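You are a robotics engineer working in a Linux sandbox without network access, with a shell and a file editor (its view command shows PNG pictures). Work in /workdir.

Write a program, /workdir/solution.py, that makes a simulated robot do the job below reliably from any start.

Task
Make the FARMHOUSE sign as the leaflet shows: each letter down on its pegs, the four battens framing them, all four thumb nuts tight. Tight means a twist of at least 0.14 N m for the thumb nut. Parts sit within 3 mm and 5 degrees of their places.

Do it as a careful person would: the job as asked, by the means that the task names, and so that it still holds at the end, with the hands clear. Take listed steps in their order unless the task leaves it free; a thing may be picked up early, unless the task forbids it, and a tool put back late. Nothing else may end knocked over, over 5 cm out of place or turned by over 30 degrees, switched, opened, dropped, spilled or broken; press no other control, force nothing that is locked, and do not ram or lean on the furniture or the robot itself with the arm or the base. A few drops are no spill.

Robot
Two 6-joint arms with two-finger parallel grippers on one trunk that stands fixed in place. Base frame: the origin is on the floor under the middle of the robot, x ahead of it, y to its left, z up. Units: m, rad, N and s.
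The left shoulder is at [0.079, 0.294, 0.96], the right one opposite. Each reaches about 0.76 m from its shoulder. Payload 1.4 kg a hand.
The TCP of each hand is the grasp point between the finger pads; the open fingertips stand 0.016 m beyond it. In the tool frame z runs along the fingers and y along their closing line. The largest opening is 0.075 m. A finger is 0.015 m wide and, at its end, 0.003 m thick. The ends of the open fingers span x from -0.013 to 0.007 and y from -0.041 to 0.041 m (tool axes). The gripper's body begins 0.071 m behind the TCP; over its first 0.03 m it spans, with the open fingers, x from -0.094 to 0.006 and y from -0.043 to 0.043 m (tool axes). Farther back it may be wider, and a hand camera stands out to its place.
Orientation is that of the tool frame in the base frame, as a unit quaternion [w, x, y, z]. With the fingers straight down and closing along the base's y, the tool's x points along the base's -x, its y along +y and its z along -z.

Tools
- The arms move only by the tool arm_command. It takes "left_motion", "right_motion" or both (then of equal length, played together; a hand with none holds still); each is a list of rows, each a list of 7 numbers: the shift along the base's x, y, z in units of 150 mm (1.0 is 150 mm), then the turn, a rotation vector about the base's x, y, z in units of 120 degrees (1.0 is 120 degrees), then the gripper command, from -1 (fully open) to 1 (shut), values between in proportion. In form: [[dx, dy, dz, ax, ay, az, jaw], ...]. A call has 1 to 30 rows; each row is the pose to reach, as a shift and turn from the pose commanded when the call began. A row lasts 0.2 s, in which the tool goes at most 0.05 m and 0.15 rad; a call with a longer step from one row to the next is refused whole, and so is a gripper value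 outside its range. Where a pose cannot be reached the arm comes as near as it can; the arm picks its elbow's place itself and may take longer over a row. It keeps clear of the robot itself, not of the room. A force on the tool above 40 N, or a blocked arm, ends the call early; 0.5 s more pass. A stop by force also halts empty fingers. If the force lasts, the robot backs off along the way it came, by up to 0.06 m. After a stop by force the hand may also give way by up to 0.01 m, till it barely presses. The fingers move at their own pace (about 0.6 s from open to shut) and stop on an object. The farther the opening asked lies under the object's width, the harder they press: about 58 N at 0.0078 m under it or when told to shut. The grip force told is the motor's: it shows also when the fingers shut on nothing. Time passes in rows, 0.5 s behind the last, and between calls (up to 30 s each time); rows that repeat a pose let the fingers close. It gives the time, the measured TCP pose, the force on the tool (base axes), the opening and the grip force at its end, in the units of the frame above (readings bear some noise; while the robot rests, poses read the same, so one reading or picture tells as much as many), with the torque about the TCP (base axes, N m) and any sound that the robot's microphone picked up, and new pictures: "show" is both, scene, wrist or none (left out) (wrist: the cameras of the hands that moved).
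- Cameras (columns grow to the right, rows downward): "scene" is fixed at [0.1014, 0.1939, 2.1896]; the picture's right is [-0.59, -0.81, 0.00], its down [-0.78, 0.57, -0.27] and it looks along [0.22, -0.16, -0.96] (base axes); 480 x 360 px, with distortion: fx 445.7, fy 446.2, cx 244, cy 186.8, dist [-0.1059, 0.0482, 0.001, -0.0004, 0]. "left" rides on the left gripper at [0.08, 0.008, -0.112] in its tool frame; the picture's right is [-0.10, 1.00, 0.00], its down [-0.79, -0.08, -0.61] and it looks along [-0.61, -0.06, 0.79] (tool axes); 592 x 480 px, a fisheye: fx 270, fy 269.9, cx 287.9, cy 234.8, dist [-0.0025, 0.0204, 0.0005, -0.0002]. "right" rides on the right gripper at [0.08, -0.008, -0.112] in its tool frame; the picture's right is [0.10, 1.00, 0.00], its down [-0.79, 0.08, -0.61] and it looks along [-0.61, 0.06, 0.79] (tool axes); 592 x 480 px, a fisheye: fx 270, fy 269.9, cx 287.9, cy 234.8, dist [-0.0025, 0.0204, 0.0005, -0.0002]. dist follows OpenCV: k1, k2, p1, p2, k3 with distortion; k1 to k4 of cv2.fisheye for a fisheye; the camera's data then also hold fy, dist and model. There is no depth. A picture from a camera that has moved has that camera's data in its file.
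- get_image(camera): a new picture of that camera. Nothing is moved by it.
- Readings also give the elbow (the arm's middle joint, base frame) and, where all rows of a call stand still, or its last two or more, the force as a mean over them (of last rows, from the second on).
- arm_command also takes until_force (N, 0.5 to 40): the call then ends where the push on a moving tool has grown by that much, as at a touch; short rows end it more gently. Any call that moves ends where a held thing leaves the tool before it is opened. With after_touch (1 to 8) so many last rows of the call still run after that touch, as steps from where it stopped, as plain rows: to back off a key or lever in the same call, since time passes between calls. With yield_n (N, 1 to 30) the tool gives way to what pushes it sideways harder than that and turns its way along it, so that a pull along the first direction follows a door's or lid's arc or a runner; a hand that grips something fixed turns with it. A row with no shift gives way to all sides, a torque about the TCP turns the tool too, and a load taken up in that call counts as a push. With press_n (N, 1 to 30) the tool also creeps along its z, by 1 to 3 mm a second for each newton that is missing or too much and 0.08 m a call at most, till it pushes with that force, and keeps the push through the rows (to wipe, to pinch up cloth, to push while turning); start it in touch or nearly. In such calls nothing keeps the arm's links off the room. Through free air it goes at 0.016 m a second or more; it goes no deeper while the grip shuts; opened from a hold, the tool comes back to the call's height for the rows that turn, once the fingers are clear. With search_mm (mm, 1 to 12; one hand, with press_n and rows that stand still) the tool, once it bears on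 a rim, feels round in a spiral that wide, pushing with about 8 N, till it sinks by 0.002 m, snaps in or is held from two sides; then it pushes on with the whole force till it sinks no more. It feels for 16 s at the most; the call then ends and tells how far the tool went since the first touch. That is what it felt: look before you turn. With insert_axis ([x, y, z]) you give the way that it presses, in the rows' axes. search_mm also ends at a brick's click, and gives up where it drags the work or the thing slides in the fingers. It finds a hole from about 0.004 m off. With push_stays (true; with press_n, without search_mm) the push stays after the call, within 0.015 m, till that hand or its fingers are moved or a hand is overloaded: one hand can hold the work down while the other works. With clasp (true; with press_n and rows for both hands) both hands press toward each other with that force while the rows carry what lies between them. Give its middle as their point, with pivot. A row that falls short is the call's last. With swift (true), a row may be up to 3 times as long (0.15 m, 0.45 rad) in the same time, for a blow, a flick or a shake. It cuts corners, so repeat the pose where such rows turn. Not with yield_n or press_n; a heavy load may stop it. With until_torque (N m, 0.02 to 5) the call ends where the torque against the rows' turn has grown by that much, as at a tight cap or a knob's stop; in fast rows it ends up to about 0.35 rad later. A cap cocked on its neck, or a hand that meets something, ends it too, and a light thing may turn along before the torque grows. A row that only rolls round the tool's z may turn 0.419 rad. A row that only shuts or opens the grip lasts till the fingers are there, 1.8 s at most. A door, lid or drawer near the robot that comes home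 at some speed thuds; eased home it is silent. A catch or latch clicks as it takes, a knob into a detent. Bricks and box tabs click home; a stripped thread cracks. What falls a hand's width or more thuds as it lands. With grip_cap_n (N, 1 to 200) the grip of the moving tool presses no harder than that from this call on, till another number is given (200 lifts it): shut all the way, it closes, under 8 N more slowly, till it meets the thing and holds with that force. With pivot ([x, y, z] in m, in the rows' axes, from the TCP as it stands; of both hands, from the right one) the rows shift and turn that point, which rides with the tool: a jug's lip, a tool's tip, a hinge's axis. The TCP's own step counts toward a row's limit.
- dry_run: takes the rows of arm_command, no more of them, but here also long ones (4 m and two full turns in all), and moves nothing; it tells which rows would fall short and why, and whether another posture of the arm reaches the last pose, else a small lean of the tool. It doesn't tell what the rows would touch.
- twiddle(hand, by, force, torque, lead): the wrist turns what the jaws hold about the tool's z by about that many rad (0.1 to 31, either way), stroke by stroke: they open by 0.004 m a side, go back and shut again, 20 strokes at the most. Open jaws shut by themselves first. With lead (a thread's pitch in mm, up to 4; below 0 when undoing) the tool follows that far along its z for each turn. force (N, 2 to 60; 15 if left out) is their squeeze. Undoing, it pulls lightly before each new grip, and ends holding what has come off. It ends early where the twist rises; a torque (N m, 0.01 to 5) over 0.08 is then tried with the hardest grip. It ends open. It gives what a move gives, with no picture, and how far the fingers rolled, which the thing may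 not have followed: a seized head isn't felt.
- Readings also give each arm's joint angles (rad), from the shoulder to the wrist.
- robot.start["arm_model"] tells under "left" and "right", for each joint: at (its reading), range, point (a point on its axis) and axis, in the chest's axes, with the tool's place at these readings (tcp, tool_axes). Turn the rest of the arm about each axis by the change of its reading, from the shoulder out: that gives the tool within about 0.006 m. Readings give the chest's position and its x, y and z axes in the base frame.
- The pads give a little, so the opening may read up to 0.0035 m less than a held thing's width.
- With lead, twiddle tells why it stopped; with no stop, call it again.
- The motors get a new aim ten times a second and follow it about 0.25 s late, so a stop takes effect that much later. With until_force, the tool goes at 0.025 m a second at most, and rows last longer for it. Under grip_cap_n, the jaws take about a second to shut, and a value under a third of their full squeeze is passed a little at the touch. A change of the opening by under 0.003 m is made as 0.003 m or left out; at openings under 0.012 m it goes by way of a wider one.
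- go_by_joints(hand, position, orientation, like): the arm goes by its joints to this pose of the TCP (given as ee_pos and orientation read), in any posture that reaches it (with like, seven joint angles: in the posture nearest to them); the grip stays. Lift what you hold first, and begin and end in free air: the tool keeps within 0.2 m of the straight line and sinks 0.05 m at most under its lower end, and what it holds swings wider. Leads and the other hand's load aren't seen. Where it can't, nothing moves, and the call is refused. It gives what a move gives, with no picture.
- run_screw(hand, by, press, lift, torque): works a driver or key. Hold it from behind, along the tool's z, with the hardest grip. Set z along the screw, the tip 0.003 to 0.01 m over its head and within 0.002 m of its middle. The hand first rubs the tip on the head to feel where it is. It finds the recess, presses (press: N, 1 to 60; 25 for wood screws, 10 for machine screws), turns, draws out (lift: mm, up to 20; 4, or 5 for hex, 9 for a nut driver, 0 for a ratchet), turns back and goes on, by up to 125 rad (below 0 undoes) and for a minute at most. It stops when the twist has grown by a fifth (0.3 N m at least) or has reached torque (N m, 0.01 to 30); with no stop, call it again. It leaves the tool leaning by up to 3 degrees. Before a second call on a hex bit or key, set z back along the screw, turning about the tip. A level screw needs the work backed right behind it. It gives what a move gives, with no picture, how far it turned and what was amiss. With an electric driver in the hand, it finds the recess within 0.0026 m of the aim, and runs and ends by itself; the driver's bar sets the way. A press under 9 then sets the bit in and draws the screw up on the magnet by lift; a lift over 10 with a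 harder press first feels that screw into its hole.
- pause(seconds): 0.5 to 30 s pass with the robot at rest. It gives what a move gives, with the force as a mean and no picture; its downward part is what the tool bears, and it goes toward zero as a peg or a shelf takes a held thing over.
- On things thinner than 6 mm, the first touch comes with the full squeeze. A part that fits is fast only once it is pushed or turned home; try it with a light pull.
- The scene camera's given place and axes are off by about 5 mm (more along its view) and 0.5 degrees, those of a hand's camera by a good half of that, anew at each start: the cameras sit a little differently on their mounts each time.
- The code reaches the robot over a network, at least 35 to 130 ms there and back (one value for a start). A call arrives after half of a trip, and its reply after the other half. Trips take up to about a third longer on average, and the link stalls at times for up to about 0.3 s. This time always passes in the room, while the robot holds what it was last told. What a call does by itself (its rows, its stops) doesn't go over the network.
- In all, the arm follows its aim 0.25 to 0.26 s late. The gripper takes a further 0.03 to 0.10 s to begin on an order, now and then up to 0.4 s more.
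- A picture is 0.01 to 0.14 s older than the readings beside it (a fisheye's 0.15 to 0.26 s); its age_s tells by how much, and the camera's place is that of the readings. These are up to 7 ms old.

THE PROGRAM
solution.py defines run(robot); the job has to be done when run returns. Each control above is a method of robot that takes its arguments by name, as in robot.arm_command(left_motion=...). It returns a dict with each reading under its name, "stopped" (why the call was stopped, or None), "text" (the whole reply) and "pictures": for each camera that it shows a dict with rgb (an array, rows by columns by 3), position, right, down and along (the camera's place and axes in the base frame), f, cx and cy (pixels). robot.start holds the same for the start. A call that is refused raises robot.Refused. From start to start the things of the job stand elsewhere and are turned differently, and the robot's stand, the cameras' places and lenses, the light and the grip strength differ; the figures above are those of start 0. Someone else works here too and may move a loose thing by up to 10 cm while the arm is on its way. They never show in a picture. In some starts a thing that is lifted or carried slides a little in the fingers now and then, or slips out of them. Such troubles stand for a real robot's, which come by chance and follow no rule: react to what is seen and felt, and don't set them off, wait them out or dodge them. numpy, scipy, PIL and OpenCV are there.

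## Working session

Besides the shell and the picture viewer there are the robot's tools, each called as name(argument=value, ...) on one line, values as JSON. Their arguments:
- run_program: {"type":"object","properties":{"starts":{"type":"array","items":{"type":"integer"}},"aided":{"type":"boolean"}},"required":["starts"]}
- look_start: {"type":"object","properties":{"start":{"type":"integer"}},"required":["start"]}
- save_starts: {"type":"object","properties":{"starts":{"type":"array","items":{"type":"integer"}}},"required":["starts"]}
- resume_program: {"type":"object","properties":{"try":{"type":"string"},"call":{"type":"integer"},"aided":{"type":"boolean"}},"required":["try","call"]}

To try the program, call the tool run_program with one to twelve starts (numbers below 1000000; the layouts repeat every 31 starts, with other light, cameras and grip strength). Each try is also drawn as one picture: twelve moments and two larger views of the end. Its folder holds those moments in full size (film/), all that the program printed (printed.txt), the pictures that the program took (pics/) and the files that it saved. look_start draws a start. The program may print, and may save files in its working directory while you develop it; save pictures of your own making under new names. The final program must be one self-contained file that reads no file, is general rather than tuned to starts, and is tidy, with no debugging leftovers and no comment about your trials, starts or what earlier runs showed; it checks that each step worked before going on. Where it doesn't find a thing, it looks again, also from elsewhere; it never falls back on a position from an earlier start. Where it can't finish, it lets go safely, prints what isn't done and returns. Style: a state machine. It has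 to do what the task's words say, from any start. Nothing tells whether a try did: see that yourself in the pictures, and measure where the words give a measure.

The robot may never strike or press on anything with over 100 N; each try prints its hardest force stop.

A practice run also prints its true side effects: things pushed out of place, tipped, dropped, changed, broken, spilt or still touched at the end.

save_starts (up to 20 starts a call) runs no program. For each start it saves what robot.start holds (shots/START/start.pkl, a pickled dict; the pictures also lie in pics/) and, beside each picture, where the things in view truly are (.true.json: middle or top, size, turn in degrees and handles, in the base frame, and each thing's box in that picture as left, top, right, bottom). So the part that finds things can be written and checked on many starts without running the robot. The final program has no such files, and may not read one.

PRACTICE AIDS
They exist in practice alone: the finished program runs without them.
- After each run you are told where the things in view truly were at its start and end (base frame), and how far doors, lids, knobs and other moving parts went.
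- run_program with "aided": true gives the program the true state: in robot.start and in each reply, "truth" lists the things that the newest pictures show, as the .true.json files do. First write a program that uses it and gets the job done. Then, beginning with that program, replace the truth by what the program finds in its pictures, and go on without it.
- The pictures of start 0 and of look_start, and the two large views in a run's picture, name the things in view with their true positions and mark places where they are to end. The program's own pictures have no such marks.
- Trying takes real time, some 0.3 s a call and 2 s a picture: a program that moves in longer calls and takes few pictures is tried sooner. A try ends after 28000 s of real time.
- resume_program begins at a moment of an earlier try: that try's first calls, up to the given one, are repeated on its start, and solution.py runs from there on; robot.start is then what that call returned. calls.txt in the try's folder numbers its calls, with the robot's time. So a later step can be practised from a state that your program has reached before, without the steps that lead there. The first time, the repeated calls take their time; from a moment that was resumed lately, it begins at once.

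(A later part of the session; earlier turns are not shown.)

run_program(starts=[36,40,54,44,39,47,33,52,58,45,57,48])

```text
start 36: the program ran to its end; ended at 747 s after 416 calls; force stops 0; side effects: none; picture: runs/029_start36/film.png
truly, at the start (base frame, m): short batten middle [0.572, 0.448, 0.747], turned -89.0 degrees; tin f letter middle [0.352, 0.17, 0.747], turned 71.0 degrees; tin a letter middle [0.418, 0.437, 0.746], turned -55.0 degrees; long batten middle [0.674, 0.007, 0.747], turned -90.0 degrees; tin r letter middle [0.392, 0.349, 0.746], turned -87.0 degrees; tin h letter middle [0.392, 0.1, 0.746], turned -85.0 degrees; short batten middle [0.38, -0.399, 0.747], turned -154.0 degrees; tin o letter middle [0.387, -0.319, 0.746], turned -100.0 degrees; tin u letter middle [0.526, -0.421, 0.744], turned 108.0 degrees; long batten middle [0.624, 0.027, 0.747], turned -90.0 degrees; tin s letter middle [0.392, -0.066, 0.746], turned -86.0 degrees; tin e letter middle [0.392, -0.232, 0.746], turned -88.0 degrees; tin m letter middle [0.392, 0.017, 0.746], turned -92.0 degrees; thumb nut middle [0.744, 0.373, 0.739], turned -71.0 degrees; thumb nut middle [0.775, -0.31, 0.739], turned 63.0 degrees; thumb nut middle [0.51, 0.425, 0.747], turned -91.0 degrees
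truly, at the end (base frame, m): short batten middle [0.572, 0.449, 0.747], turned -89.0 degrees; tin f letter middle [0.352, 0.171, 0.747], turned 71.0 degrees; tin a letter middle [0.418, 0.437, 0.746], turned -55.0 degrees; long batten middle [0.674, 0.007, 0.747], turned -90.0 degrees; tin r letter middle [0.392, 0.349, 0.746], turned -87.0 degrees; tin h letter middle [0.392, 0.1, 0.746], turned -85.0 degrees; short batten middle [0.38, -0.399, 0.747], turned -154.0 degrees; tin o letter middle [0.387, -0.319, 0.746], turned -100.0 degrees; tin u letter middle [0.526, -0.422, 0.744], turned 108.0 degrees; long batten middle [0.624, 0.027, 0.747], turned -90.0 degrees; tin s letter middle [0.41, -0.115, 0.746], turned -82.0 degrees; tin e letter middle [0.392, -0.232, 0.746], turned -88.0 degrees; tin m letter middle [0.392, 0.017, 0.746], turned -92.0 degrees; thumb nut middle [0.453, 0.39, 0.749], turned -81.0 degrees; thumb nut middle [0.458, -0.274, 0.779], turned -178.0 degrees; thumb nut middle [0.453, 0.306, 0.779], turned -39.0 degrees

start 40: the program ran to its end; ended at 401 s after 232 calls; force stops 0; side effects: none; picture: runs/029_start40/film.png
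truly, at the start (base frame, m): short batten middle [0.374, 0.329, 0.747], turned 107.0 degrees; tin f letter middle [0.36, 0.138, 0.746], turned -51.0 degrees; tin a letter middle [0.392, 0.216, 0.746], turned -94.0 degrees; long batten middle [0.674, -0.043, 0.747], turned -90.0 degrees; tin r letter middle [0.522, 0.383, 0.746], turned -135.0 degrees; tin h letter middle [0.392, 0.05, 0.746], turned -85.0 degrees; short batten middle [0.621, -0.477, 0.746], turned 71.0 degrees; tin o letter middle [0.366, -0.197, 0.746], turned 129.0 degrees; tin u letter middle [0.38, -0.273, 0.746], turned -99.0 degrees; long batten middle [0.717, -0.126, 0.739], turned -91.0 degrees; tin s letter middle [0.392, -0.116, 0.746], turned -86.0 degrees; tin e letter middle [0.472, -0.46, 0.746], turned 138.0 degrees; tin m letter middle [0.373, -0.041, 0.746], turned 107.0 degrees; thumb nut middle [0.779, 0.274, 0.739], turned -52.0 degrees; thumb nut middle [0.614, -0.341, 0.747], turned 2.0 degrees; thumb nut middle [0.467, 0.319, 0.747], turned 166.0 degrees
truly, at the end (base frame, m): short batten middle [0.374, 0.329, 0.747], turned 107.0 degrees; tin f letter middle [0.36, 0.138, 0.746], turned -51.0 degrees; tin a letter middle [0.392, 0.216, 0.746], turned -94.0 degrees; long batten middle [0.674, -0.043, 0.747], turned -90.0 degrees; tin r letter middle [0.522, 0.383, 0.746], turned -135.0 degrees; tin h letter middle [0.392, 0.05, 0.746], turned -85.0 degrees; short batten middle [0.621, -0.477, 0.746], turned 71.0 degrees; tin o letter middle [0.366, -0.197, 0.746], turned 129.0 degrees; tin u letter middle [0.38, -0.273, 0.746], turned -99.0 degrees; long batten middle [0.717, -0.126, 0.739], turned -91.0 degrees; tin s letter middle [0.392, -0.116, 0.746], turned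 -86.0 degrees; tin e letter middle [0.472, -0.46, 0.746], turned 138.0 degrees; tin m letter middle [0.373, -0.041, 0.746], turned 107.0 degrees; thumb nut middle [0.576, 0.258, 0.779], turned 20.0 degrees; thumb nut middle [0.463, -0.322, 0.779], turned 47.0 degrees; thumb nut middle [0.462, 0.258, 0.779], turned 173.0 degrees

start 54: the program ran to its end; ended at 585 s after 304 calls; force stops 0; side effects: none; picture: runs/029_start54/film.png
truly, at the start (base frame, m): short batten middle [0.517, 0.365, 0.747], turned 0.0 degrees; tin f letter middle [0.335, 0.19, 0.743], turned 179.0 degrees; tin a letter middle [0.409, 0.428, 0.746], turned -72.0 degrees; long batten middle [0.638, 0.086, 0.747], turned 91.0 degrees; tin r letter middle [0.63, 0.447, 0.746], turned -44.0 degrees; tin h letter middle [0.369, 0.276, 0.746], turned -58.0 degrees; short batten middle [0.62, -0.431, 0.745], turned -122.0 degrees; tin o letter middle [0.352, -0.374, 0.746], turned -167.0 degrees; tin u letter middle [0.372, -0.286, 0.746], turned 14.0 degrees; long batten middle [0.619, 0.027, 0.747], turned -89.0 degrees; tin s letter middle [0.36, -0.076, 0.746], turned 112.0 degrees; tin e letter middle [0.442, -0.388, 0.746], turned -78.0 degrees; tin m letter middle [0.392, 0.017, 0.746], turned -92.0 degrees; thumb nut middle [0.786, 0.239, 0.739], turned -52.0 degrees; thumb nut middle [0.732, -0.289, 0.739], turned 105.0 degrees; thumb nut middle [0.524, 0.436, 0.747], turned -166.0 degrees
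truly, at the end (base frame, m): short batten middle [0.517, 0.365, 0.747], turned 0.0 degrees; tin f letter middle [0.335, 0.19, 0.743], turned 179.0 degrees; tin a letter middle [0.409, 0.428, 0.746], turned -72.0 degrees; long batten middle [0.638, 0.086, 0.747], turned 91.0 degrees; tin r letter middle [0.63, 0.447, 0.746], turned -44.0 degrees; tin h letter middle [0.369, 0.276, 0.746], turned -58.0 degrees; short batten middle [0.62, -0.431, 0.745], turned -122.0 degrees; tin o letter middle [0.352, -0.374, 0.746], turned -167.0 degrees; tin u letter middle [0.372, -0.286, 0.746], turned 14.0 degrees; long batten middle [0.619, 0.027, 0.747], turned -89.0 degrees; tin s letter middle [0.36, -0.076, 0.746], turned 112.0 degrees; tin e letter middle [0.442, -0.388, 0.746], turned -78.0 degrees; tin m letter middle [0.392, 0.017, 0.746], turned -92.0 degrees; thumb nut middle [0.701, 0.393, 0.741], turned 123.0 degrees; thumb nut middle [0.572, -0.274, 0.779], turned -36.0 degrees; thumb nut middle [0.459, 0.306, 0.779], turned 122.0 degrees

start 44: the program ran to its end; ended at 456 s after 264 calls; force stops 0; side effects: none; picture: runs/029_start44/film.png
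truly, at the start (base frame, m): short batten middle [0.472, 0.229, 0.747], turned 20.0 degrees; tin f letter middle [0.324, -0.018, 0.746], turned -73.0 degrees; tin a letter middle [0.296, 0.066, 0.745], turned 1.0 degrees; long batten middle [0.624, -0.193, 0.747], turned -90.0 degrees; tin r letter middle [0.346, 0.201, 0.746], turned 76.0 degrees; tin h letter middle [0.342, -0.1, 0.746], turned -85.0 degrees; short batten middle [0.509, -0.589, 0.747], turned 124.0 degrees; tin o letter middle [0.33, -0.357, 0.746], turned 77.0 degrees; tin u letter middle [0.393, -0.599, 0.746], turned -51.0 degrees; long batten middle [0.67, -0.149, 0.739], turned -91.0 degrees; tin s letter middle [0.31, -0.272, 0.746], turned -20.0 degrees; tin e letter middle [0.328, -0.43, 0.746], turned 94.0 degrees; tin m letter middle [0.342, -0.183, 0.746], turned -92.0 degrees; thumb nut middle [0.568, 0.169, 0.747], turned -90.0 degrees; thumb nut middle [0.748, -0.477, 0.739], turned -107.0 degrees; thumb nut middle [0.451, 0.16, 0.747], turned -116.0 degrees
truly, at the end (base frame, m): short batten middle [0.472, 0.229, 0.747], turned 20.0 degrees; tin f letter middle [0.324, -0.018, 0.746], turned -73.0 degrees; tin a letter middle [0.296, 0.066, 0.745], turned 1.0 degrees; long batten middle [0.624, -0.193, 0.747], turned -90.0 degrees; tin r letter middle [0.346, 0.201, 0.746], turned 76.0 degrees; tin h letter middle [0.342, -0.1, 0.746], turned -85.0 degrees; short batten middle [0.509, -0.589, 0.747], turned 124.0 degrees; tin o letter middle [0.33, -0.357, 0.746], turned 77.0 degrees; tin u letter middle [0.393, -0.599, 0.746], turned -51.0 degrees; long batten middle [0.67, -0.149, 0.739], turned -91.0 degrees; tin s letter middle [0.31, -0.272, 0.746], turned -20.0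 degrees; tin e letter middle [0.328, -0.43, 0.746], turned 94.0 degrees; tin m letter middle [0.342, -0.183, 0.746], turned -92.0 degrees; thumb nut middle [0.529, 0.107, 0.779], turned 25.0 degrees; thumb nut middle [0.52, -0.473, 0.779], turned 110.0 degrees; thumb nut middle [0.415, 0.109, 0.779], turned -150.0 degrees

start 39: the program ran to its end; ended at 448 s after 269 calls; force stops 0; side effects: none; picture: runs/029_start39/film.png
truly, at the start (base frame, m): short batten middle [0.65, 0.252, 0.745], turned -106.0 degrees; tin f letter middle [0.304, 0.121, 0.746], turned -18.0 degrees; tin a letter middle [0.302, 0.291, 0.746], turned 50.0 degrees; long batten middle [0.624, -0.143, 0.747], turned -90.0 degrees; tin r letter middle [0.413, 0.268, 0.746], turned 1.0 degrees; tin h letter middle [0.305, -0.218, 0.746], turned 137.0 degrees; short batten middle [0.461, -0.55, 0.747], turned -160.0 degrees; tin o letter middle [0.342, -0.299, 0.746], turned -95.0 degrees; tin u letter middle [0.303, -0.486, 0.746], turned 115.0 degrees; long batten middle [0.574, -0.123, 0.747], turned -90.0 degrees; tin s letter middle [0.297, -0.407, 0.745], turned 16.0 degrees; tin e letter middle [0.623, -0.549, 0.746], turned 171.0 degrees; tin m letter middle [0.342, -0.133, 0.746], turned -92.0 degrees; thumb nut middle [0.705, 0.161, 0.739], turned 75.0 degrees; thumb nut middle [0.749, -0.423, 0.739], turned 80.0 degrees; thumb nut middle [0.492, 0.289, 0.747], turned 4.0 degrees
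truly, at the end (base frame, m): short batten middle [0.65, 0.252, 0.745], turned -106.0 degrees; tin f letter middle [0.304, 0.121, 0.746], turned -18.0 degrees; tin a letter middle [0.302, 0.291, 0.746], turned 50.0 degrees; long batten middle [0.624, -0.143, 0.747], turned -90.0 degrees; tin r letter middle [0.413, 0.268, 0.746], turned 1.0 degrees; tin h letter middle [0.305, -0.218, 0.746], turned 137.0 degrees; short batten middle [0.461, -0.55, 0.747], turned -160.0 degrees; tin o letter middle [0.342, -0.299, 0.746], turned -95.0 degrees; tin u letter middle [0.303, -0.486, 0.746], turned 115.0 degrees; long batten middle [0.574, -0.123, 0.747], turned -90.0 degrees; tin s letter middle [0.297, -0.407, 0.745], turned 16.0 degrees; tin e letter middle [0.623, -0.549, 0.746], turned 171.0 degrees; tin m letter middle [0.342, -0.133, 0.746], turned -92.0 degrees; thumb nut middle [0.523, 0.157, 0.779], turned 25.0 degrees; thumb nut middle [0.522, -0.423, 0.779], turned -1.0 degrees; thumb nut middle [0.409, 0.157, 0.779], turned -25.0 degrees

start 47: the program ran to its end; ended at 391 s after 229 calls; force stops 0; side effects: none; picture: runs/029_start47/film.png
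truly, at the start (base frame, m): short batten middle [0.439, 0.363, 0.745], turned 100.0 degrees; tin f letter middle [0.351, 0.067, 0.746], turned 92.0 degrees; tin a letter middle [0.334, 0.2, 0.746], turned -92.0 degrees; long batten middle [0.624, -0.093, 0.747], turned -90.0 degrees; tin r letter middle [0.298, 0.27, 0.746], turned 178.0 degrees; tin h letter middle [0.342, 0.0, 0.746], turned -85.0 degrees; short batten middle [0.467, -0.431, 0.747], turned 0.0 degrees; tin o letter middle [0.33, -0.245, 0.746], turned -38.0 degrees; tin u letter middle [0.334, -0.338, 0.746], turned -149.0 degrees; long batten middle [0.574, -0.073, 0.747], turned -90.0 degrees; tin s letter middle [0.342, -0.166, 0.746], turned -86.0 degrees; tin e letter middle [0.405, -0.518, 0.745], turned 141.0 degrees; tin m letter middle [0.327, -0.084, 0.746], turned 174.0 degrees; thumb nut middle [0.749, 0.208, 0.739], turned -65.0 degrees; thumb nut middle [0.611, -0.443, 0.747], turned -156.0 degrees; thumb nut middle [0.386, 0.305, 0.747], turned 17.0 degrees
truly, at the end (base frame, m): short batten middle [0.439, 0.363, 0.745], turned 100.0 degrees; tin f letter middle [0.351, 0.067, 0.746], turned 92.0 degrees; tin a letter middle [0.334, 0.2, 0.746], turned -92.0 degrees; long batten middle [0.624, -0.093, 0.747], turned -90.0 degrees; tin r letter middle [0.298, 0.27, 0.746], turned 178.0 degrees; tin h letter middle [0.342, 0.0, 0.746], turned -85.0 degrees; short batten middle [0.467, -0.431, 0.747], turned 0.0 degrees; tin o letter middle [0.33, -0.245, 0.746], turned -38.0 degrees; tin u letter middle [0.334, -0.338, 0.746], turned -149.0 degrees; long batten middle [0.574, -0.073, 0.747], turned -90.0 degrees; tin s letter middle [0.342, -0.166, 0.746], turned -86.0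 degrees; tin e letter middle [0.405, -0.518, 0.745], turned 141.0 degrees; tin m letter middle [0.327, -0.084, 0.746], turned 174.0 degrees; thumb nut middle [0.522, 0.207, 0.779], turned 40.0 degrees; thumb nut middle [0.408, -0.373, 0.779], turned -101.0 degrees; thumb nut middle [0.408, 0.207, 0.779], turned -20.0 degrees

start 33: the program ran to its end; ended at 524 s after 316 calls; force stops 0; side effects: none; picture: runs/029_start33/film.png
truly, at the start (base frame, m): short batten middle [0.402, 0.307, 0.747], turned 138.0 degrees; tin f letter middle [0.288, 0.349, 0.746], turned -155.0 degrees; tin a letter middle [0.253, 0.142, 0.746], turned 24.0 degrees; long batten middle [0.575, -0.039, 0.747], turned -93.0 degrees; tin r letter middle [0.292, 0.249, 0.746], turned -87.0 degrees; tin h letter middle [0.263, 0.02, 0.746], turned -25.0 degrees; short batten middle [0.336, -0.51, 0.747], turned 46.0 degrees; tin o letter middle [0.266, -0.253, 0.746], turned -69.0 degrees; tin u letter middle [0.292, -0.415, 0.746], turned -93.0 degrees; long batten middle [0.524, -0.073, 0.747], turned -90.0 degrees; tin s letter middle [0.292, -0.166, 0.746], turned -86.0 degrees; tin e letter middle [0.444, -0.449, 0.746], turned 58.0 degrees; tin m letter middle [0.292, -0.083, 0.746], turned -92.0 degrees; thumb nut middle [0.752, 0.183, 0.739], turned -154.0 degrees; thumb nut middle [0.669, -0.432, 0.739], turned 63.0 degrees; thumb nut middle [0.621, 0.293, 0.739], turned -105.0 degrees
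truly, at the end (base frame, m): short batten middle [0.402, 0.307, 0.747], turned 138.0 degrees; tin f letter middle [0.288, 0.349, 0.746], turned -155.0 degrees; tin a letter middle [0.253, 0.142, 0.746], turned 24.0 degrees; long batten middle [0.575, -0.039, 0.747], turned -93.0 degrees; tin r letter middle [0.292, 0.249, 0.746], turned -87.0 degrees; tin h letter middle [0.263, 0.02, 0.746], turned -25.0 degrees; short batten middle [0.336, -0.51, 0.747], turned 46.0 degrees; tin o letter middle [0.266, -0.253, 0.746], turned -69.0 degrees; tin u letter middle [0.292, -0.415, 0.746], turned -93.0 degrees; long batten middle [0.524, -0.073, 0.747], turned -90.0 degrees; tin s letter middle [0.292, -0.166, 0.746], turned -86.0 degrees; tin e letter middle [0.444, -0.449, 0.746], turned 58.0 degrees; tin m letter middle [0.292, -0.083, 0.746], turned -92.0 degrees; thumb nut middle [0.471, 0.207, 0.779], turned 118.0 degrees; thumb nut middle [0.473, -0.373, 0.779], turned 140.0 degrees; thumb nut middle [0.357, 0.207, 0.779], turned -32.0 degrees

start 52: the program ran to its end; ended at 514 s after 300 calls; force stops 0; side effects: none; picture: runs/029_start52/film.png
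truly, at the start (base frame, m): short batten middle [0.417, 0.315, 0.747], turned 0.0 degrees; tin f letter middle [0.292, 0.08, 0.746], turned 26.0 degrees; tin a letter middle [0.444, 0.378, 0.746], turned 55.0 degrees; long batten middle [0.574, -0.043, 0.747], turned -90.0 degrees; tin r letter middle [0.252, 0.308, 0.746], turned -20.0 degrees; tin h letter middle [0.282, 0.222, 0.746], turned -131.0 degrees; short batten middle [0.349, -0.469, 0.746], turned -52.0 degrees; tin o letter middle [0.271, -0.24, 0.746], turned 35.0 degrees; tin u letter middle [0.286, -0.325, 0.746], turned 92.0 degrees; long batten middle [0.524, -0.023, 0.747], turned -90.0 degrees; tin s letter middle [0.292, -0.116, 0.746], turned -86.0 degrees; tin e letter middle [0.458, -0.43, 0.746], turned -151.0 degrees; tin m letter middle [0.292, -0.033, 0.746], turned -92.0 degrees; thumb nut middle [0.584, 0.318, 0.747], turned -145.0 degrees; thumb nut middle [0.742, -0.291, 0.739], turned -143.0 degrees; thumb nut middle [0.582, 0.39, 0.747], turned 54.0 degrees
truly, at the end (base frame, m): short batten middle [0.417, 0.315, 0.747], turned 0.0 degrees; tin f letter middle [0.292, 0.08, 0.746], turned 26.0 degrees; tin a letter middle [0.444, 0.378, 0.746], turned 55.0 degrees; long batten middle [0.574, -0.043, 0.747], turned -90.0 degrees; tin r letter middle [0.252, 0.308, 0.746], turned -20.0 degrees; tin h letter middle [0.282, 0.222, 0.746], turned -131.0 degrees; short batten middle [0.351, -0.47, 0.746], turned -50.0 degrees; tin o letter middle [0.271, -0.24, 0.746], turned 35.0 degrees; tin u letter middle [0.286, -0.325, 0.746], turned 92.0 degrees; long batten middle [0.524, -0.023, 0.747], turned -90.0 degrees; tin s letter middle [0.292, -0.116, 0.746], turned -86.0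 degrees; tin e letter middle [0.458, -0.43, 0.746], turned -151.0 degrees; tin m letter middle [0.292, -0.033, 0.746], turned -92.0 degrees; thumb nut middle [0.47, 0.257, 0.779], turned -156.0 degrees; thumb nut middle [0.471, -0.323, 0.779], turned -66.0 degrees; thumb nut middle [0.356, 0.257, 0.779], turned 80.0 degrees

start 58: the program ran to its end; ended at 587 s after 334 calls; force stops 0; side effects: none; picture: runs/029_start58/film.png
truly, at the start (base frame, m): short batten middle [0.467, 0.265, 0.747], turned 0.0 degrees; tin f letter middle [0.472, 0.337, 0.746], turned -145.0 degrees; tin a letter middle [0.34, 0.189, 0.746], turned -174.0 degrees; long batten middle [0.624, -0.093, 0.747], turned -90.0 degrees; tin r letter middle [0.318, 0.278, 0.746], turned -132.0 degrees; tin h letter middle [0.342, 0.0, 0.746], turned -85.0 degrees; short batten middle [0.48, -0.492, 0.747], turned 166.0 degrees; tin o letter middle [0.31, -0.319, 0.746], turned -140.0 degrees; tin u letter middle [0.31, -0.408, 0.746], turned -52.0 degrees; long batten middle [0.574, -0.073, 0.747], turned -90.0 degrees; tin s letter middle [0.342, -0.166, 0.746], turned -86.0 degrees; tin e letter middle [0.361, -0.518, 0.745], turned 74.0 degrees; tin m letter middle [0.342, -0.083, 0.746], turned -92.0 degrees; thumb nut middle [0.685, -0.056, 0.739], turned 112.0 degrees; thumb nut middle [0.601, -0.421, 0.747], turned 81.0 degrees; thumb nut middle [0.555, 0.341, 0.747], turned 25.0 degrees
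truly, at the end (base frame, m): short batten middle [0.467, 0.265, 0.747], turned 0.0 degrees; tin f letter middle [0.472, 0.337, 0.746], turned -145.0 degrees; tin a letter middle [0.34, 0.189, 0.746], turned -174.0 degrees; long batten middle [0.624, -0.093, 0.747], turned -90.0 degrees; tin r letter middle [0.318, 0.278, 0.746], turned -132.0 degrees; tin h letter middle [0.342, 0.0, 0.746], turned -85.0 degrees; short batten middle [0.484, -0.496, 0.747], turned 169.0 degrees; tin o letter middle [0.31, -0.319, 0.746], turned -140.0 degrees; tin u letter middle [0.31, -0.408, 0.746], turned -52.0 degrees; long batten middle [0.574, -0.073, 0.747], turned -90.0 degrees; tin s letter middle [0.342, -0.166, 0.746], turned -86.0 degrees; tin e letter middle [0.361, -0.518, 0.745], turned 74.0 degrees; tin m letter middle [0.342, -0.083, 0.746], turned -92.0 degrees; thumb nut middle [0.521, 0.207, 0.779], turned 129.0 degrees; thumb nut middle [0.407, -0.373, 0.779], turned 139.0 degrees; thumb nut middle [0.407, 0.207, 0.779], turned 106.0 degrees

start 45: the program ran to its end; ended at 437 s after 265 calls; force stops 0; side effects: none; picture: runs/029_start45/film.png
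truly, at the start (base frame, m): short batten middle [0.481, 0.377, 0.747], turned -66.0 degrees; tin f letter middle [0.384, 0.388, 0.746], turned 70.0 degrees; tin a letter middle [0.31, 0.309, 0.746], turned -1.0 degrees; long batten middle [0.572, 0.026, 0.747], turned 91.0 degrees; tin r letter middle [0.286, 0.393, 0.746], turned -116.0 degrees; tin h letter middle [0.292, 0.05, 0.746], turned -85.0 degrees; short batten middle [0.35, -0.483, 0.739], turned -172.0 degrees; tin o letter middle [0.243, -0.189, 0.744], turned 172.0 degrees; tin u letter middle [0.299, -0.354, 0.746], turned -120.0 degrees; long batten middle [0.524, -0.023, 0.747], turned -90.0 degrees; tin s letter middle [0.292, -0.116, 0.746], turned -86.0 degrees; tin e letter middle [0.292, -0.282, 0.746], turned -88.0 degrees; tin m letter middle [0.292, -0.033, 0.746], turned -92.0 degrees; thumb nut middle [0.644, 0.332, 0.739], turned 177.0 degrees; thumb nut middle [0.488, -0.392, 0.747], turned -70.0 degrees; thumb nut middle [0.561, 0.432, 0.739], turned -171.0 degrees
truly, at the end (base frame, m): short batten middle [0.481, 0.377, 0.747], turned -66.0 degrees; tin f letter middle [0.384, 0.388, 0.746], turned 70.0 degrees; tin a letter middle [0.31, 0.309, 0.746], turned -1.0 degrees; long batten middle [0.572, 0.026, 0.747], turned 91.0 degrees; tin r letter middle [0.286, 0.393, 0.746], turned -116.0 degrees; tin h letter middle [0.292, 0.05, 0.746], turned -85.0 degrees; short batten middle [0.35, -0.483, 0.739], turned -172.0 degrees; tin o letter middle [0.243, -0.189, 0.744], turned 172.0 degrees; tin u letter middle [0.299, -0.354, 0.746], turned -120.0 degrees; long batten middle [0.524, -0.023, 0.747], turned -90.0 degrees; tin s letter middle [0.292, -0.116, 0.746], turned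 -86.0 degrees; tin e letter middle [0.292, -0.282, 0.746], turned -88.0 degrees; tin m letter middle [0.292, -0.033, 0.746], turned -92.0 degrees; thumb nut middle [0.358, 0.257, 0.779], turned -97.0 degrees; thumb nut middle [0.357, -0.323, 0.779], turned -40.0 degrees; thumb nut middle [0.472, 0.257, 0.779], turned 14.0 degrees

start 57: the program ran to its end; ended at 917 s after 607 calls; force stops 0; side effects: none; picture: runs/029_start57/film.png
truly, at the start (base frame, m): short batten middle [0.417, 0.215, 0.747], turned 0.0 degrees; tin f letter middle [0.295, 0.015, 0.746], turned -84.0 degrees; tin a letter middle [0.435, 0.295, 0.746], turned 31.0 degrees; long batten middle [0.574, -0.143, 0.747], turned -90.0 degrees; tin r letter middle [0.277, 0.295, 0.746], turned 101.0 degrees; tin h letter middle [0.276, 0.18, 0.746], turned 106.0 degrees; short batten middle [0.509, -0.583, 0.745], turned -100.0 degrees; tin o letter middle [0.292, -0.394, 0.746], turned -138.0 degrees; tin u letter middle [0.442, -0.479, 0.746], turned -101.0 degrees; long batten middle [0.524, -0.123, 0.747], turned -90.0 degrees; tin s letter middle [0.286, -0.296, 0.746], turned -120.0 degrees; tin e letter middle [0.357, -0.565, 0.746], turned 25.0 degrees; tin m letter middle [0.292, -0.133, 0.746], turned -92.0 degrees; thumb nut middle [0.624, 0.067, 0.739], turned 161.0 degrees; thumb nut middle [0.701, -0.42, 0.739], turned -118.0 degrees; thumb nut middle [0.581, 0.338, 0.739], turned 22.0 degrees
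truly, at the end (base frame, m): short batten middle [0.417, 0.215, 0.747], turned 0.0 degrees; tin f letter middle [0.295, 0.015, 0.746], turned -84.0 degrees; tin a letter middle [0.435, 0.295, 0.746], turned 31.0 degrees; long batten middle [0.574, -0.143, 0.747], turned -90.0 degrees; tin r letter middle [0.277, 0.295, 0.746], turned 101.0 degrees; tin h letter middle [0.276, 0.18, 0.746], turned 106.0 degrees; short batten middle [0.509, -0.583, 0.745], turned -100.0 degrees; tin o letter middle [0.292, -0.394, 0.746], turned -138.0 degrees; tin u letter middle [0.442, -0.479, 0.746], turned -101.0 degrees; long batten middle [0.524, -0.123, 0.747], turned -90.0 degrees; tin s letter middle [0.286, -0.296, 0.746], turned -119.0 degrees; tin e letter middle [0.338, -0.634, 0.738], turned 20.0 degrees; tin m letter middle [0.292, -0.133, 0.746], turned -92.0 degrees; thumb nut middle [0.348, -0.422, 0.779], turned 4.0 degrees; thumb nut middle [0.462, -0.423, 0.779], turned -81.0 degrees; thumb nut middle [0.356, 0.158, 0.779], turned 77.0 degrees

start 48: the program ran to its end; ended at 785 s after 522 calls; force stops 0; side effects: none; picture: runs/029_start48/film.png
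truly, at the start (base frame, m): short batten middle [0.467, 0.315, 0.747], turned 0.0 degrees; tin f letter middle [0.342, 0.133, 0.746], turned -88.0 degrees; tin a letter middle [0.475, 0.413, 0.742], turned 64.0 degrees; long batten middle [0.624, -0.043, 0.747], turned -90.0 degrees; tin r letter middle [0.333, 0.358, 0.746], turned 101.0 degrees; tin h letter middle [0.342, 0.05, 0.746], turned -85.0 degrees; short batten middle [0.607, -0.441, 0.747], turned 51.0 degrees; tin o letter middle [0.343, -0.102, 0.746], turned 179.0 degrees; tin u letter middle [0.322, -0.351, 0.746], turned -2.0 degrees; long batten middle [0.574, -0.023, 0.747], turned -90.0 degrees; tin s letter middle [0.355, -0.436, 0.746], turned 17.0 degrees; tin e letter middle [0.342, -0.282, 0.746], turned -88.0 degrees; tin m letter middle [0.326, -0.023, 0.746], turned -9.0 degrees; thumb nut middle [0.637, 0.313, 0.747], turned -135.0 degrees; thumb nut middle [0.73, -0.284, 0.739], turned -39.0 degrees; thumb nut middle [0.575, 0.438, 0.741], turned 157.0 degrees
truly, at the end (base frame, m): short batten middle [0.467, 0.315, 0.747], turned 1.0 degrees; tin f letter middle [0.342, 0.133, 0.746], turned -88.0 degrees; tin a letter middle [0.475, 0.414, 0.742], turned 65.0 degrees; long batten middle [0.624, -0.043, 0.747], turned -90.0 degrees; tin r letter middle [0.333, 0.358, 0.746], turned 101.0 degrees; tin h letter middle [0.34, 0.05, 0.746], turned -87.0 degrees; short batten middle [0.607, -0.441, 0.747], turned 51.0 degrees; tin o letter middle [0.343, -0.102, 0.746], turned 179.0 degrees; tin u letter middle [0.322, -0.351, 0.746], turned -2.0 degrees; long batten middle [0.574, -0.023, 0.747], turned -90.0 degrees; tin s letter middle [0.355, -0.436, 0.746], turned 17.0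 degrees; tin e letter middle [0.336, -0.283, 0.746], turned -80.0 degrees; tin m letter middle [0.326, -0.023, 0.746], turned -9.0 degrees; thumb nut middle [0.393, 0.331, 0.798], turned 166.0 degrees; thumb nut middle [0.667, -0.26, 0.739], turned -40.0 degrees; thumb nut middle [0.575, 0.438, 0.741], turned 157.0 degrees
```

```bash
cd /workdir; for s in 36 40 54 44 39 47 33 52 58 45 57 48; do echo "== $s: $(grep -c '^engage' runs/029_start$s/trace.txt) engages, $(grep -c '^run_down' runs/029_start$s/trace.txt) run_down, $(grep -c '^drag' runs/029_start$s/trace.txt) drags, $(grep -c '^lay_down' runs/029_start$s/trace.txt) stops; $(grep '^choose' runs/029_start$s/trace.txt | tail -1)"; grep "^PRINT" runs/029_start$s/trace.txt | cut -c1-150 | sort | uniq -c; done; for s in 36 40 54 44 39 47 33 52 58 45 57 48; do echo == $s;  grep  "drew\|  nuts" runs/029_start$s/trace.txt | uniq | grep -B1 -A1 drew | cut -c1-140; done
```

```text
== 36: 3 engages, 3 run_down, 4 drags, 5 stops; choose 416 t747 rt1348 
      1 PRINT carry: the thumb nut sits otherwise in the fingers than planned
      2 PRINT inspect: the thumb nut does not show where it should be
== 40: 4 engages, 4 run_down, 1 drags, 1 stops; choose 232 t401 rt852 
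== 54: 3 engages, 3 run_down, 5 drags, 1 stops; choose 304 t585 rt1016 
      2 PRINT inspect: the thumb nut does not show where it should be
== 44: 4 engages, 4 run_down, 1 drags, 2 stops; choose 264 t456 rt959 
== 39: 4 engages, 4 run_down, 1 drags, 2 stops; choose 269 t448 rt898 
== 47: 4 engages, 4 run_down, 1 drags, 1 stops; choose 229 t391 rt831 
== 33: 4 engages, 4 run_down, 1 drags, 4 stops; choose 316 t524 rt1077 
== 52: 4 engages, 4 run_down, 1 drags, 2 stops; choose 300 t514 rt1087 
      1 PRINT carry: the move ended early: stopped in row 5 (left hand): the held thing left the tool; the commanded pose is now the measured one
== 58: 4 engages, 4 run_down, 1 drags, 3 stops; choose 334 t587 rt1225 
== 45: 4 engages, 4 run_down, 0 drags, 3 stops; choose 265 t436 rt955 
== 57: 9 engages, 4 run_down, 1 drags, 8 stops; choose 607 t917 rt1915 
      1 PRINT run_down: the thumb nut does not show where it should be
== 48: 24 engages, 4 run_down, 1 drags, 1 stops; choose 522 t785 rt1934 
      1 PRINT inspect: the thumb nut does not show where it should be
      1 PRINT retry: the thumb nut does not go onto its pins
      4 PRINT run_down: the thumb nut does not show where it should be
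== 36
  nuts (408,118,-1) r0.590 f0 (328,257,-9) r0.722 f0 (-411,-9,-1) r0.455 f0 (-356,226,-9) r0.676 f0
    drew 54 (60.0,-30.0,0.0) (50.3,-30.0,-3.0) [11.6, 2.6, -2.1]
  nuts (408,118,-1) r0.590 f0 (328,257,-9) r0.722 f0 (-411,-9,-1) r0.455 f0 (-306,197,-9) r0.643 f1
    drew 66 (30.0,-64.3,0.0) (23.8,-63.9,-3.4) [6.7, 0.6, -4.0]
  nuts (408,118,-1) r0.590 f0 (352,193,-9) r0.659 f1 (-411,-9,-1) r0.455 f0 (-306,197,-9) r0.643 f1
--
  nuts (70,-120,-1) r0.423 f1 (372,0,-1) r0.468 f2 (-306,197,-9) r0.642 f1
    drew 189 (-60.0,-3.8,0.0) (-59.6,-10.2,-11.8) [-8.9, -2.3, 4.0]
  nuts (70,-120,-1) r0.423 f1 (372,0,-1) r0.468 f2 (-339,190,-9) r0.636 f2
--
  nuts (70,-120,-1) r0.423 f1 (-339,190,-9) r0.636 f2
    drew 234 (-30.0,3.5,0.0) (-28.9,2.2,-5.0) [-11.6, -3.2, 3.9]
  nuts (70,-120,-1) r0.423 f1 (-358,170,2) r0.619 f3
== 40
  nuts (421,30,-1) r0.516 f0 (308,97,-1) r0.560 f0 (-354,-52,-1) r0.410 f0 (-309,259,-9) r0.721 f0
    drew 58 (-30.0,-66.2,0.0) (-24.2,-66.7,-2.8) [10.9, -1.5, -3.0]
  nuts (421,30,-1) r0.516 f0 (308,97,-1) r0.560 f0 (-354,-52,-1) r0.409 f0 (-329,199,-9) r0.660 f1
== 54
  nuts (410,28,-1) r0.493 f0 (372,0,-1) r0.460 f1 (-421,6,-1) r0.476 f0 (-225,264,-9) r0.717 f0
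    drew 89 (-59.0,-46.3,0.0) (-48.5,-46.1,0.8) [10.2, -1.6, -2.3]
  nuts (410,28,-1) r0.493 f0 (372,0,-1) r0.460 f1 (-421,6,-1) r0.476 f0 (-271,220,-9) r0.671 f1
  nuts (410,28,-1) r0.493 f0 (372,0,-1) r0.460 f1 (-421,6,-1) r0.476 f0 (-270,223,-9) r0.674 f1
    drew 106 (-71.1,-24.0,0.0) (-62.3,-24.9,-4.6) [11.5, 0.4, -2.2]
  nuts (410,28,-1) r0.493 f0 (372,0,-1) r0.460 f1 (-421,6,-1) r0.476 f0 (-320,188,-9) r0.639 f2
--
  nuts (-320,188,-9) r0.639 f2
    drew 221 (-60.0,5.4,0.0) (-53.8,-3.7,-13.8) [-11.7, -4.0, 5.3]
  nuts (-348,169,2) r0.623 f3
--
  nuts (-340,176,-7) r0.629 f5
    drew 263 (-60.0,16.6,0.0) (-56.6,8.7,-13.6) [-11.7, -2.9, 3.7]
  nuts (-363,175,-1) r0.630 f6
--
  nuts (-355,176,-7) r0.631 f8
    drew 303 (-30.0,16.7,0.0) (-26.1,10.3,-12.1) [-11.6, -3.1, 3.6]
== 44
  nuts (374,160,-1) r0.627 f0 (296,276,-9) r0.711 f0 (-343,-17,-1) r0.425 f0 (-352,101,-1) r0.535 f0
    drew 59 (-30.0,-60.0,0.0) (-26.6,-60.8,-2.9) [10.3, -3.4, -2.0]
  nuts (372,162,-1) r0.628 f0 (266,218,-7) r0.647 f1 (-343,-17,-1) r0.425 f0 (-352,101,-1) r0.535 f0
== 39
  nuts (332,-23,-1) r0.423 f0 (291,278,-9) r0.701 f0 (-422,24,-1) r0.418 f0 (-297,230,-9) r0.638 f0
    drew 61 (-43.2,-61.3,0.0) (-36.1,-60.4,0.0) [9.9, -2.9, -2.6]
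  nuts (332,-23,-1) r0.423 f0 (257,221,-9) r0.640 f1 (-422,24,-1) r0.418 f0 (-297,230,-9) r0.638 f0
== 47
  nuts (360,140,-1) r0.559 f0 (427,78,-1) r0.523 f0 (-387,-82,-1) r0.319 f0 (-294,276,-9) r0.683 f0
    drew 58 (-25.4,-70.6,0.0) (-21.2,-72.3,-6.5) [9.1, -3.2, -3.0]
  nuts (360,140,-1) r0.559 f0 (427,78,-1) r0.523 f0 (-387,-82,-1) r0.319 f0 (-310,210,-9) r0.616 f1
== 33
  nuts (258,-157,-1) r0.207 f0 (350,252,-9) r0.626 f0 (-376,204,-9) r0.556 f0 (-270,324,-9) r0.685 f0
    drew 57 (-41.6,-62.4,0.0) (-34.1,-60.7,0.2) [9.6, -2.6, -2.6]
  nuts (258,-157,-1) r0.207 f0 (350,252,-9) r0.626 f0 (-375,203,-9) r0.554 f0 (-301,268,-9) r0.625 f1
== 52
  nuts (446,165,-7) r0.546 f0 (262,314,-9) r0.665 f0 (-424,165,-1) r0.516 f0 (-351,166,-1) r0.509 f0
    drew 60 (23.7,-71.2,0.0) (17.4,-68.5,-1.1) [8.4, 1.3, -1.1]
  nuts (446,165,-7) r0.546 f0 (276,253,-9) r0.604 f1 (-424,165,-1) r0.516 f0 (-351,166,-1) r0.509 f0
== 58
  nuts (465,124,-9) r0.577 f0 (339,134,-1) r0.545 f0 (-27,214,-9) r0.658 f0 (-424,87,-1) r0.490 f0
    drew 65 (73.1,-16.7,0.0) (62.9,-20.1,-2.2) [7.9, 4.1, -0.9]
  nuts (465,124,-9) r0.577 f0 (339,134,-1) r0.545 f0 (39,192,-7) r0.616 f1 (-424,87,-1) r0.490 f0
== 45
== 57
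  nuts (372,-55,1) r0.354 f2 (282,286,-9) r0.645 f0 (-70,-120,-1) r0.337 f2
    drew 336 (-23.7,-71.2,0.0) (-21.5,-71.3,-2.2) [6.3, -3.0, -0.8]
  nuts (372,-55,1) r0.354 f2 (263,228,-9) r0.584 f1 (-70,-120,-1) r0.337 f2
== 48
  nuts (412,2,-1) r0.432 f0 (257,255,-9) r0.658 f0 (-471,107,-6) r0.537 f0 (-346,168,-1) r0.581 f0
    drew 59 (-30.0,-61.7,0.0) (-24.6,-64.8,-7.3) [11.0, -0.5, -2.3]
  nuts (412,2,-1) r0.432 f0 (230,199,-9) r0.603 f1 (-471,107,-6) r0.537 f0 (-346,168,-1) r0.581 f0
```

```bash
cd /workdir; for s in 36 54; do echo == $s; grep -v "^  see\|^choose\|^vet\|move\|^align\|^grip\|^release\|^check\|^recover\|^let_go\|^start_th\|^engage" runs/029_start$s/trace.txt | grep -v "    fit" | cut -c1-170 | sed -n '/nuts/,$p' | uniq | head -75; done
```

```text
== 36
  nuts (408,118,-1) r0.590 f0 (328,257,-9) r0.722 f0 (-411,-9,-1) r0.455 f0 (-356,226,-9) r0.676 f0
drag 47 t102 rt172 
    drew 54 (60.0,-30.0,0.0) (50.3,-30.0,-3.0) [11.6, 2.6, -2.1]
seek 55 t122 rt197 
  nuts (408,118,-1) r0.590 f0 (328,257,-9) r0.722 f0 (-411,-9,-1) r0.455 f0 (-306,197,-9) r0.643 f1
drag 58 t128 rt209 
    drew 66 (30.0,-64.3,0.0) (23.8,-63.9,-3.4) [6.7, 0.6, -4.0]
seek 67 t153 rt239 
  nuts (408,118,-1) r0.590 f0 (352,193,-9) r0.659 f1 (-411,-9,-1) r0.455 f0 (-306,197,-9) r0.643 f1
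inspect 69 t158 rt246 
    ways a68 (352,193,-9) c0.68 0.00 -0.18@100 -0.25@40 -0.16@280 -0.16
    ways a68 (352,193,-9) c0.68 0.00 -0.14@120 -0.15@320 -0.04@300 -0.05
    ways a68 (352,193,-9) c0.71 0.00 -0.22@100 -0.22@160 -0.13@280 -0.08
  nuts (408,118,-1) r0.590 f0 (350,192,-9) r0.658 f1 (-411,-9,-1) r0.455 f0 (-306,197,-9) r0.643 f1
approach 82 t174 rt273 thumb nut stop cost1.8 at(350,192,-9) yaw-0 tilt0 right w21 o37 p47 l-0 to(372,0,-1) tilt0
carry 93 t191 rt298 
lay_down 95 t196 rt306 
  nuts (408,118,-1) r0.590 f0 (372,0,-1) r0.469 f2 (-411,-9,-1) r0.455 f0 (-306,197,-9) r0.643 f1
inspect 102 t204 rt332 
    ways a66 (-411,-9,-1) c0.76 0.00 -0.17@40 -0.29@220 -0.17@220 -0.03
    ways a66 (-411,-9,-1) c0.64 0.00 -0.16@120 -0.21@0 -0.13@300 -0.08
    ways a57 (-411,-9,-1) c0.76 -0.01 -0.27@200 0.00@20 -0.23@20 -0.21
    ways a9 (-411,-9,-1) c0.73 -0.07 0.00@240 -0.25@320 -0.01@240 -0.21
  nuts (408,118,-1) r0.590 f0 (372,0,-1) r0.469 f2 (-410,-9,-1) r0.455 f0 (-306,197,-9) r0.643 f1
approach 120 t239 rt380 thumb nut  cost0.0 at(-410,-9,-1) yaw0 tilt0 left w21 o37 p10 l-0
carry 131 t258 rt419 
run_down 145 t278 rt503 
  nuts (408,118,-1) r0.590 f0 (372,0,-1) r0.468 f2 (-306,197,-9) r0.642 f1
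inspect 148 t289 rt528 
    ways a69 (408,118,-1) c0.77 0.00 -0.36@40 -0.30@300 -0.17@240 -0.03
    ways a67 (408,118,-1) c0.80 0.00 -0.36@100 -0.39@300 -0.29@300 -0.15
  nuts (407,119,-1) r0.590 f0 (372,0,-1) r0.468 f2 (-306,197,-9) r0.642 f1
approach 160 t307 rt553 thumb nut stop cost0.6 at(407,119,-1) yaw0 tilt0 right w21 o37 p36 l-0 to(70,-120,-1) tilt0
carry 171 t327 rt584 
lay_down 173 t332 rt595 
  nuts (70,-120,-1) r0.423 f1 (372,0,-1) r0.468 f2 (-306,197,-9) r0.642 f1
drag 180 t340 rt616 
    drew 189 (-60.0,-3.8,0.0) (-59.6,-10.2,-11.8) [-8.9, -2.3, 4.0]
seek 190 t364 rt645 
  nuts (70,-120,-1) r0.423 f1 (372,0,-1) r0.468 f2 (-339,190,-9) r0.636 f2
inspect 192 t369 rt653 
    ways a68 (372,0,-1) c0.74 -0.10 -0.32@240 -0.26@60 -0.21@180 0.00
    ways a67 (372,0,-1) c0.79 0.00 -0.18@80 -0.31@260 -0.26@240 -0.13
  nuts (70,-120,-1) r0.423 f1 (369,1,-1) r0.467 f2 (-339,190,-9) r0.636 f2
approach 204 t387 rt675 thumb nut  cost0.0 at(369,1,-1) yaw0 tilt0 right w21 o37 p10 l0
carry 213 t402 rt711 
run_down 223 t417 rt768 
  nuts (70,-120,-1) r0.423 f1 (-339,190,-9) r0.636 f2
drag 226 t428 rt791 
    drew 234 (-30.0,3.5,0.0) (-28.9,2.2,-5.0) [-11.6, -3.2, 3.9]
seek 235 t450 rt820 
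  nuts (70,-120,-1) r0.423 f1 (-358,170,2) r0.619 f3
inspect 238 t456 rt828 
    ways a69 (-358,170,2) c0.28 -0.14 -0.07@160 0.00@80 -0.02@140 -0.19
    ways a69 (-358,170,2) c0.35 -0.20 -0.09@220 -0.06@120 0.00@80 -0.19
!! Lost the thumb nut does not show where it should be 244
PRINT inspect: the thumb nut does not show where it should be
seek 245 t469 rt846 
  nuts (70,-120,-1) r0.422 f1 (-358,170,2) r0.618 f4
inspect 247 t473 rt851 
    ways a68 (-358,170,2) c0.31 -0.13 -0.06@160 -0.00@80 0.00@140 -0.20
    ways a67 (-358,170,2) c0.34 -0.15 -0.06@260 -0.05@120 0.00@100 -0.15
!! Lost the thumb nut does not show where it should be 253
PRINT inspect: the thumb nut does not show where it should be
seek 254 t486 rt869 
  nuts (70,-120,-1) r0.422 f1 (-358,174,-1) r0.622 f5
inspect 256 t489 rt874 
    ways a68 (70,-120,-1) c0.83 0.00 -0.39@180 -0.33@180 -0.25@180 -0.21
  nuts (69,-117,-1) r0.425 f1 (-358,174,-1) r0.621 f5
approach 263 t496 rt884 thumb nut  cost0.2 at(69,-117,-1) yaw0 tilt0 left w21 o37 p20 l-0
carry 273 t514 rt918 
run_down 283 t531 rt975 
  nuts (-358,174,-1) r0.621 f5
inspect 286 t541 rt1000 
    ways a65 (-358,174,-1) c0.59 -0.39 0.00@60 -0.26@320 -0.19@260 -0.46
== 54
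  nuts (410,28,-1) r0.493 f0 (306,214,-9) r0.671 f0 (-421,6,-1) r0.476 f0 (-225,264,-9) r0.717 f0
inspect 51 t111 rt192 
    ways a69 (306,214,-9) c0.81 0.00 -0.24@100 -0.19@200 -0.11@280 -0.19
    ways a68 (306,214,-9) c0.80 0.00 -0.24@80 -0.19@240 -0.14@260 -0.14
  nuts (410,28,-1) r0.493 f0 (307,215,-9) r0.671 f0 (-421,6,-1) r0.476 f0 (-225,264,-9) r0.717 f0
approach 62 t127 rt214 thumb nut stop cost4.0 at(307,215,-9) yaw0 tilt0 right w21 o37 p47 l0 to(372,0,-1) tilt0
carry 72 t143 rt239 
lay_down 74 t147 rt247 
  nuts (410,28,-1) r0.493 f0 (372,0,-1) r0.460 f1 (-421,6,-1) r0.476 f0 (-225,264,-9) r0.717 f0
drag 81 t154 rt271 
    drew 89 (-59.0,-46.3,0.0) (-48.5,-46.1,0.8) [10.2, -1.6, -2.3]
seek 90 t179 rt298 
  nuts (410,28,-1) r0.493 f0 (372,0,-1) r0.460 f1 (-421,6,-1) r0.476 f0 (-271,220,-9) r0.671 f1
inspect 92 t184 rt306 
    ways a69 (-271,220,-9) c0.77 0.00 -0.25@120 -0.17@200 -0.12@260 -0.11
    ways a70 (-271,220,-9) c0.81 0.00 -0.30@260 -0.26@280 -0.15@240 -0.18
  nuts (410,28,-1) r0.493 f0 (372,0,-1) r0.460 f1 (-421,6,-1) r0.476 f0 (-270,223,-9) r0.674 f1
drag 98 t194 rt323 
    drew 106 (-71.1,-24.0,0.0) (-62.3,-24.9,-4.6) [11.5, 0.4, -2.2]
seek 107 t216 rt349 
  nuts (410,28,-1) r0.493 f0 (372,0,-1) r0.460 f1 (-421,6,-1) r0.476 f0 (-320,188,-9) r0.639 f2
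inspect 110 t221 rt358 
    ways a67 (410,28,-1) c0.81 0.00 -0.18@40 -0.17@160 -0.12@200 -0.13
    ways a67 (410,28,-1) c0.82 0.00 -0.33@100 -0.33@280 -0.21@280 -0.17
  nuts (409,29,-1) r0.494 f0 (372,0,-1) r0.460 f1 (-421,6,-1) r0.476 f0 (-320,188,-9) r0.639 f2
approach 121 t239 rt382 thumb nut  cost0.2 at(409,29,-1) yaw0 tilt0 right w21 o37 p20 l-0
carry 130 t254 rt417 
run_down 142 t272 rt473 
  nuts (372,0,-1) r0.460 f1 (-421,6,-1) r0.476 f0 (-320,188,-9) r0.639 f2
inspect 145 t281 rt496 
    ways a68 (-421,6,-1) c0.79 0.00 -0.35@140 -0.26@240 -0.21@220 -0.21
  nuts (372,0,-1) r0.460 f1 (-422,6,-1) r0.476 f0 (-320,188,-9) r0.639 f2
approach 153 t292 rt509 thumb nut  cost0.1 at(-422,6,-1) yaw0 tilt0 left w21 o37 p10 l0
carry 163 t312 rt545 
run_down 177 t332 rt619 
  nuts (372,0,-1) r0.459 f1 (-320,188,-9) r0.640 f2
inspect 180 t343 rt646 
    ways a68 (372,0,-1) c0.77 0.00 -0.19@140 -0.14@220 -0.13@200 -0.10
  nuts (370,0,-1) r0.459 f1 (-320,188,-9) r0.640 f2
approach 190 t356 rt664 thumb nut  cost0.4 at(370,0,-1) yaw0 tilt0 right w21 o37 p20 l-0
carry 199 t370 rt695 
run_down 209 t387 rt746 
  nuts (-320,188,-9) r0.639 f2
drag 212 t398 rt772 
    drew 221 (-60.0,5.4,0.0) (-53.8,-3.7,-13.8) [-11.7, -4.0, 5.3]
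seek 222 t422 rt801 
  nuts (-348,169,2) r0.623 f3
inspect 225 t428 rt810 
    ways a69 (-348,169,2) c0.28 -0.12 0.00@100 -0.03@80 -0.02@140 -0.12
    ways a69 (-348,169,2) c0.33 -0.20 -0.12@160 -0.07@40 0.00@120 -0.20
!! Lost the thumb nut does not show where it should be 231
PRINT inspect: the thumb nut does not show where it should be
seek 232 t442 rt827 
  nuts (-347,168,2) r0.621 f4
inspect 234 t445 rt834 
    ways a69 (-347,168,2) c0.39 -0.22 -0.13@160 0.00@0 -0.10@220 -0.17
    ways a70 (-347,168,2) c0.29 -0.14 -0.02@120 -0.06@0 0.00@80 -0.13
!! Lost the thumb nut does not show where it should be 240
PRINT inspect: the thumb nut does not show where it should be
seek 241 t459 rt851 
  nuts (-347,173,-1) r0.625 f5
inspect 243 t462 rt856 
    ways a68 (-347,173,-1) c0.36 -0.17 -0.04@60 -0.06@260 0.00@300 -0.05
    ways a68 (-347,173,-1) c0.56 -0.38 0.00@100 -0.12@340 -0.09@100 -0.35
    ways a68 (-347,173,-1) c0.42 -0.03 0.00@240 -0.08@340 -0.02@280 -0.04
    ways a68 (-347,173,-1) c0.44 -0.18 -0.01@280 0.00@320 -0.03@260 -0.18
  nuts (-340,176,-7) r0.629 f5
drag 256 t487 rt890 
    drew 263 (-60.0,16.6,0.0) (-56.6,8.7,-13.6) [-11.7, -2.9, 3.7]
seek 264 t507 rt916 
  nuts (-363,175,-1) r0.630 f6
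inspect 267 t513 rt923 
    ways a67 (-363,175,-1) c0.40 -0.05 -0.01@260 -0.00@320 0.00@260 -0.04
    ways a67 (-363,175,-1) c0.54 -0.32 0.00@120 -0.11@0 -0.09@280 -0.28
    ways a68 (-363,175,-1) c0.47 -0.03 -0.02@240 -0.14@0 -0.04@280 0.00
```

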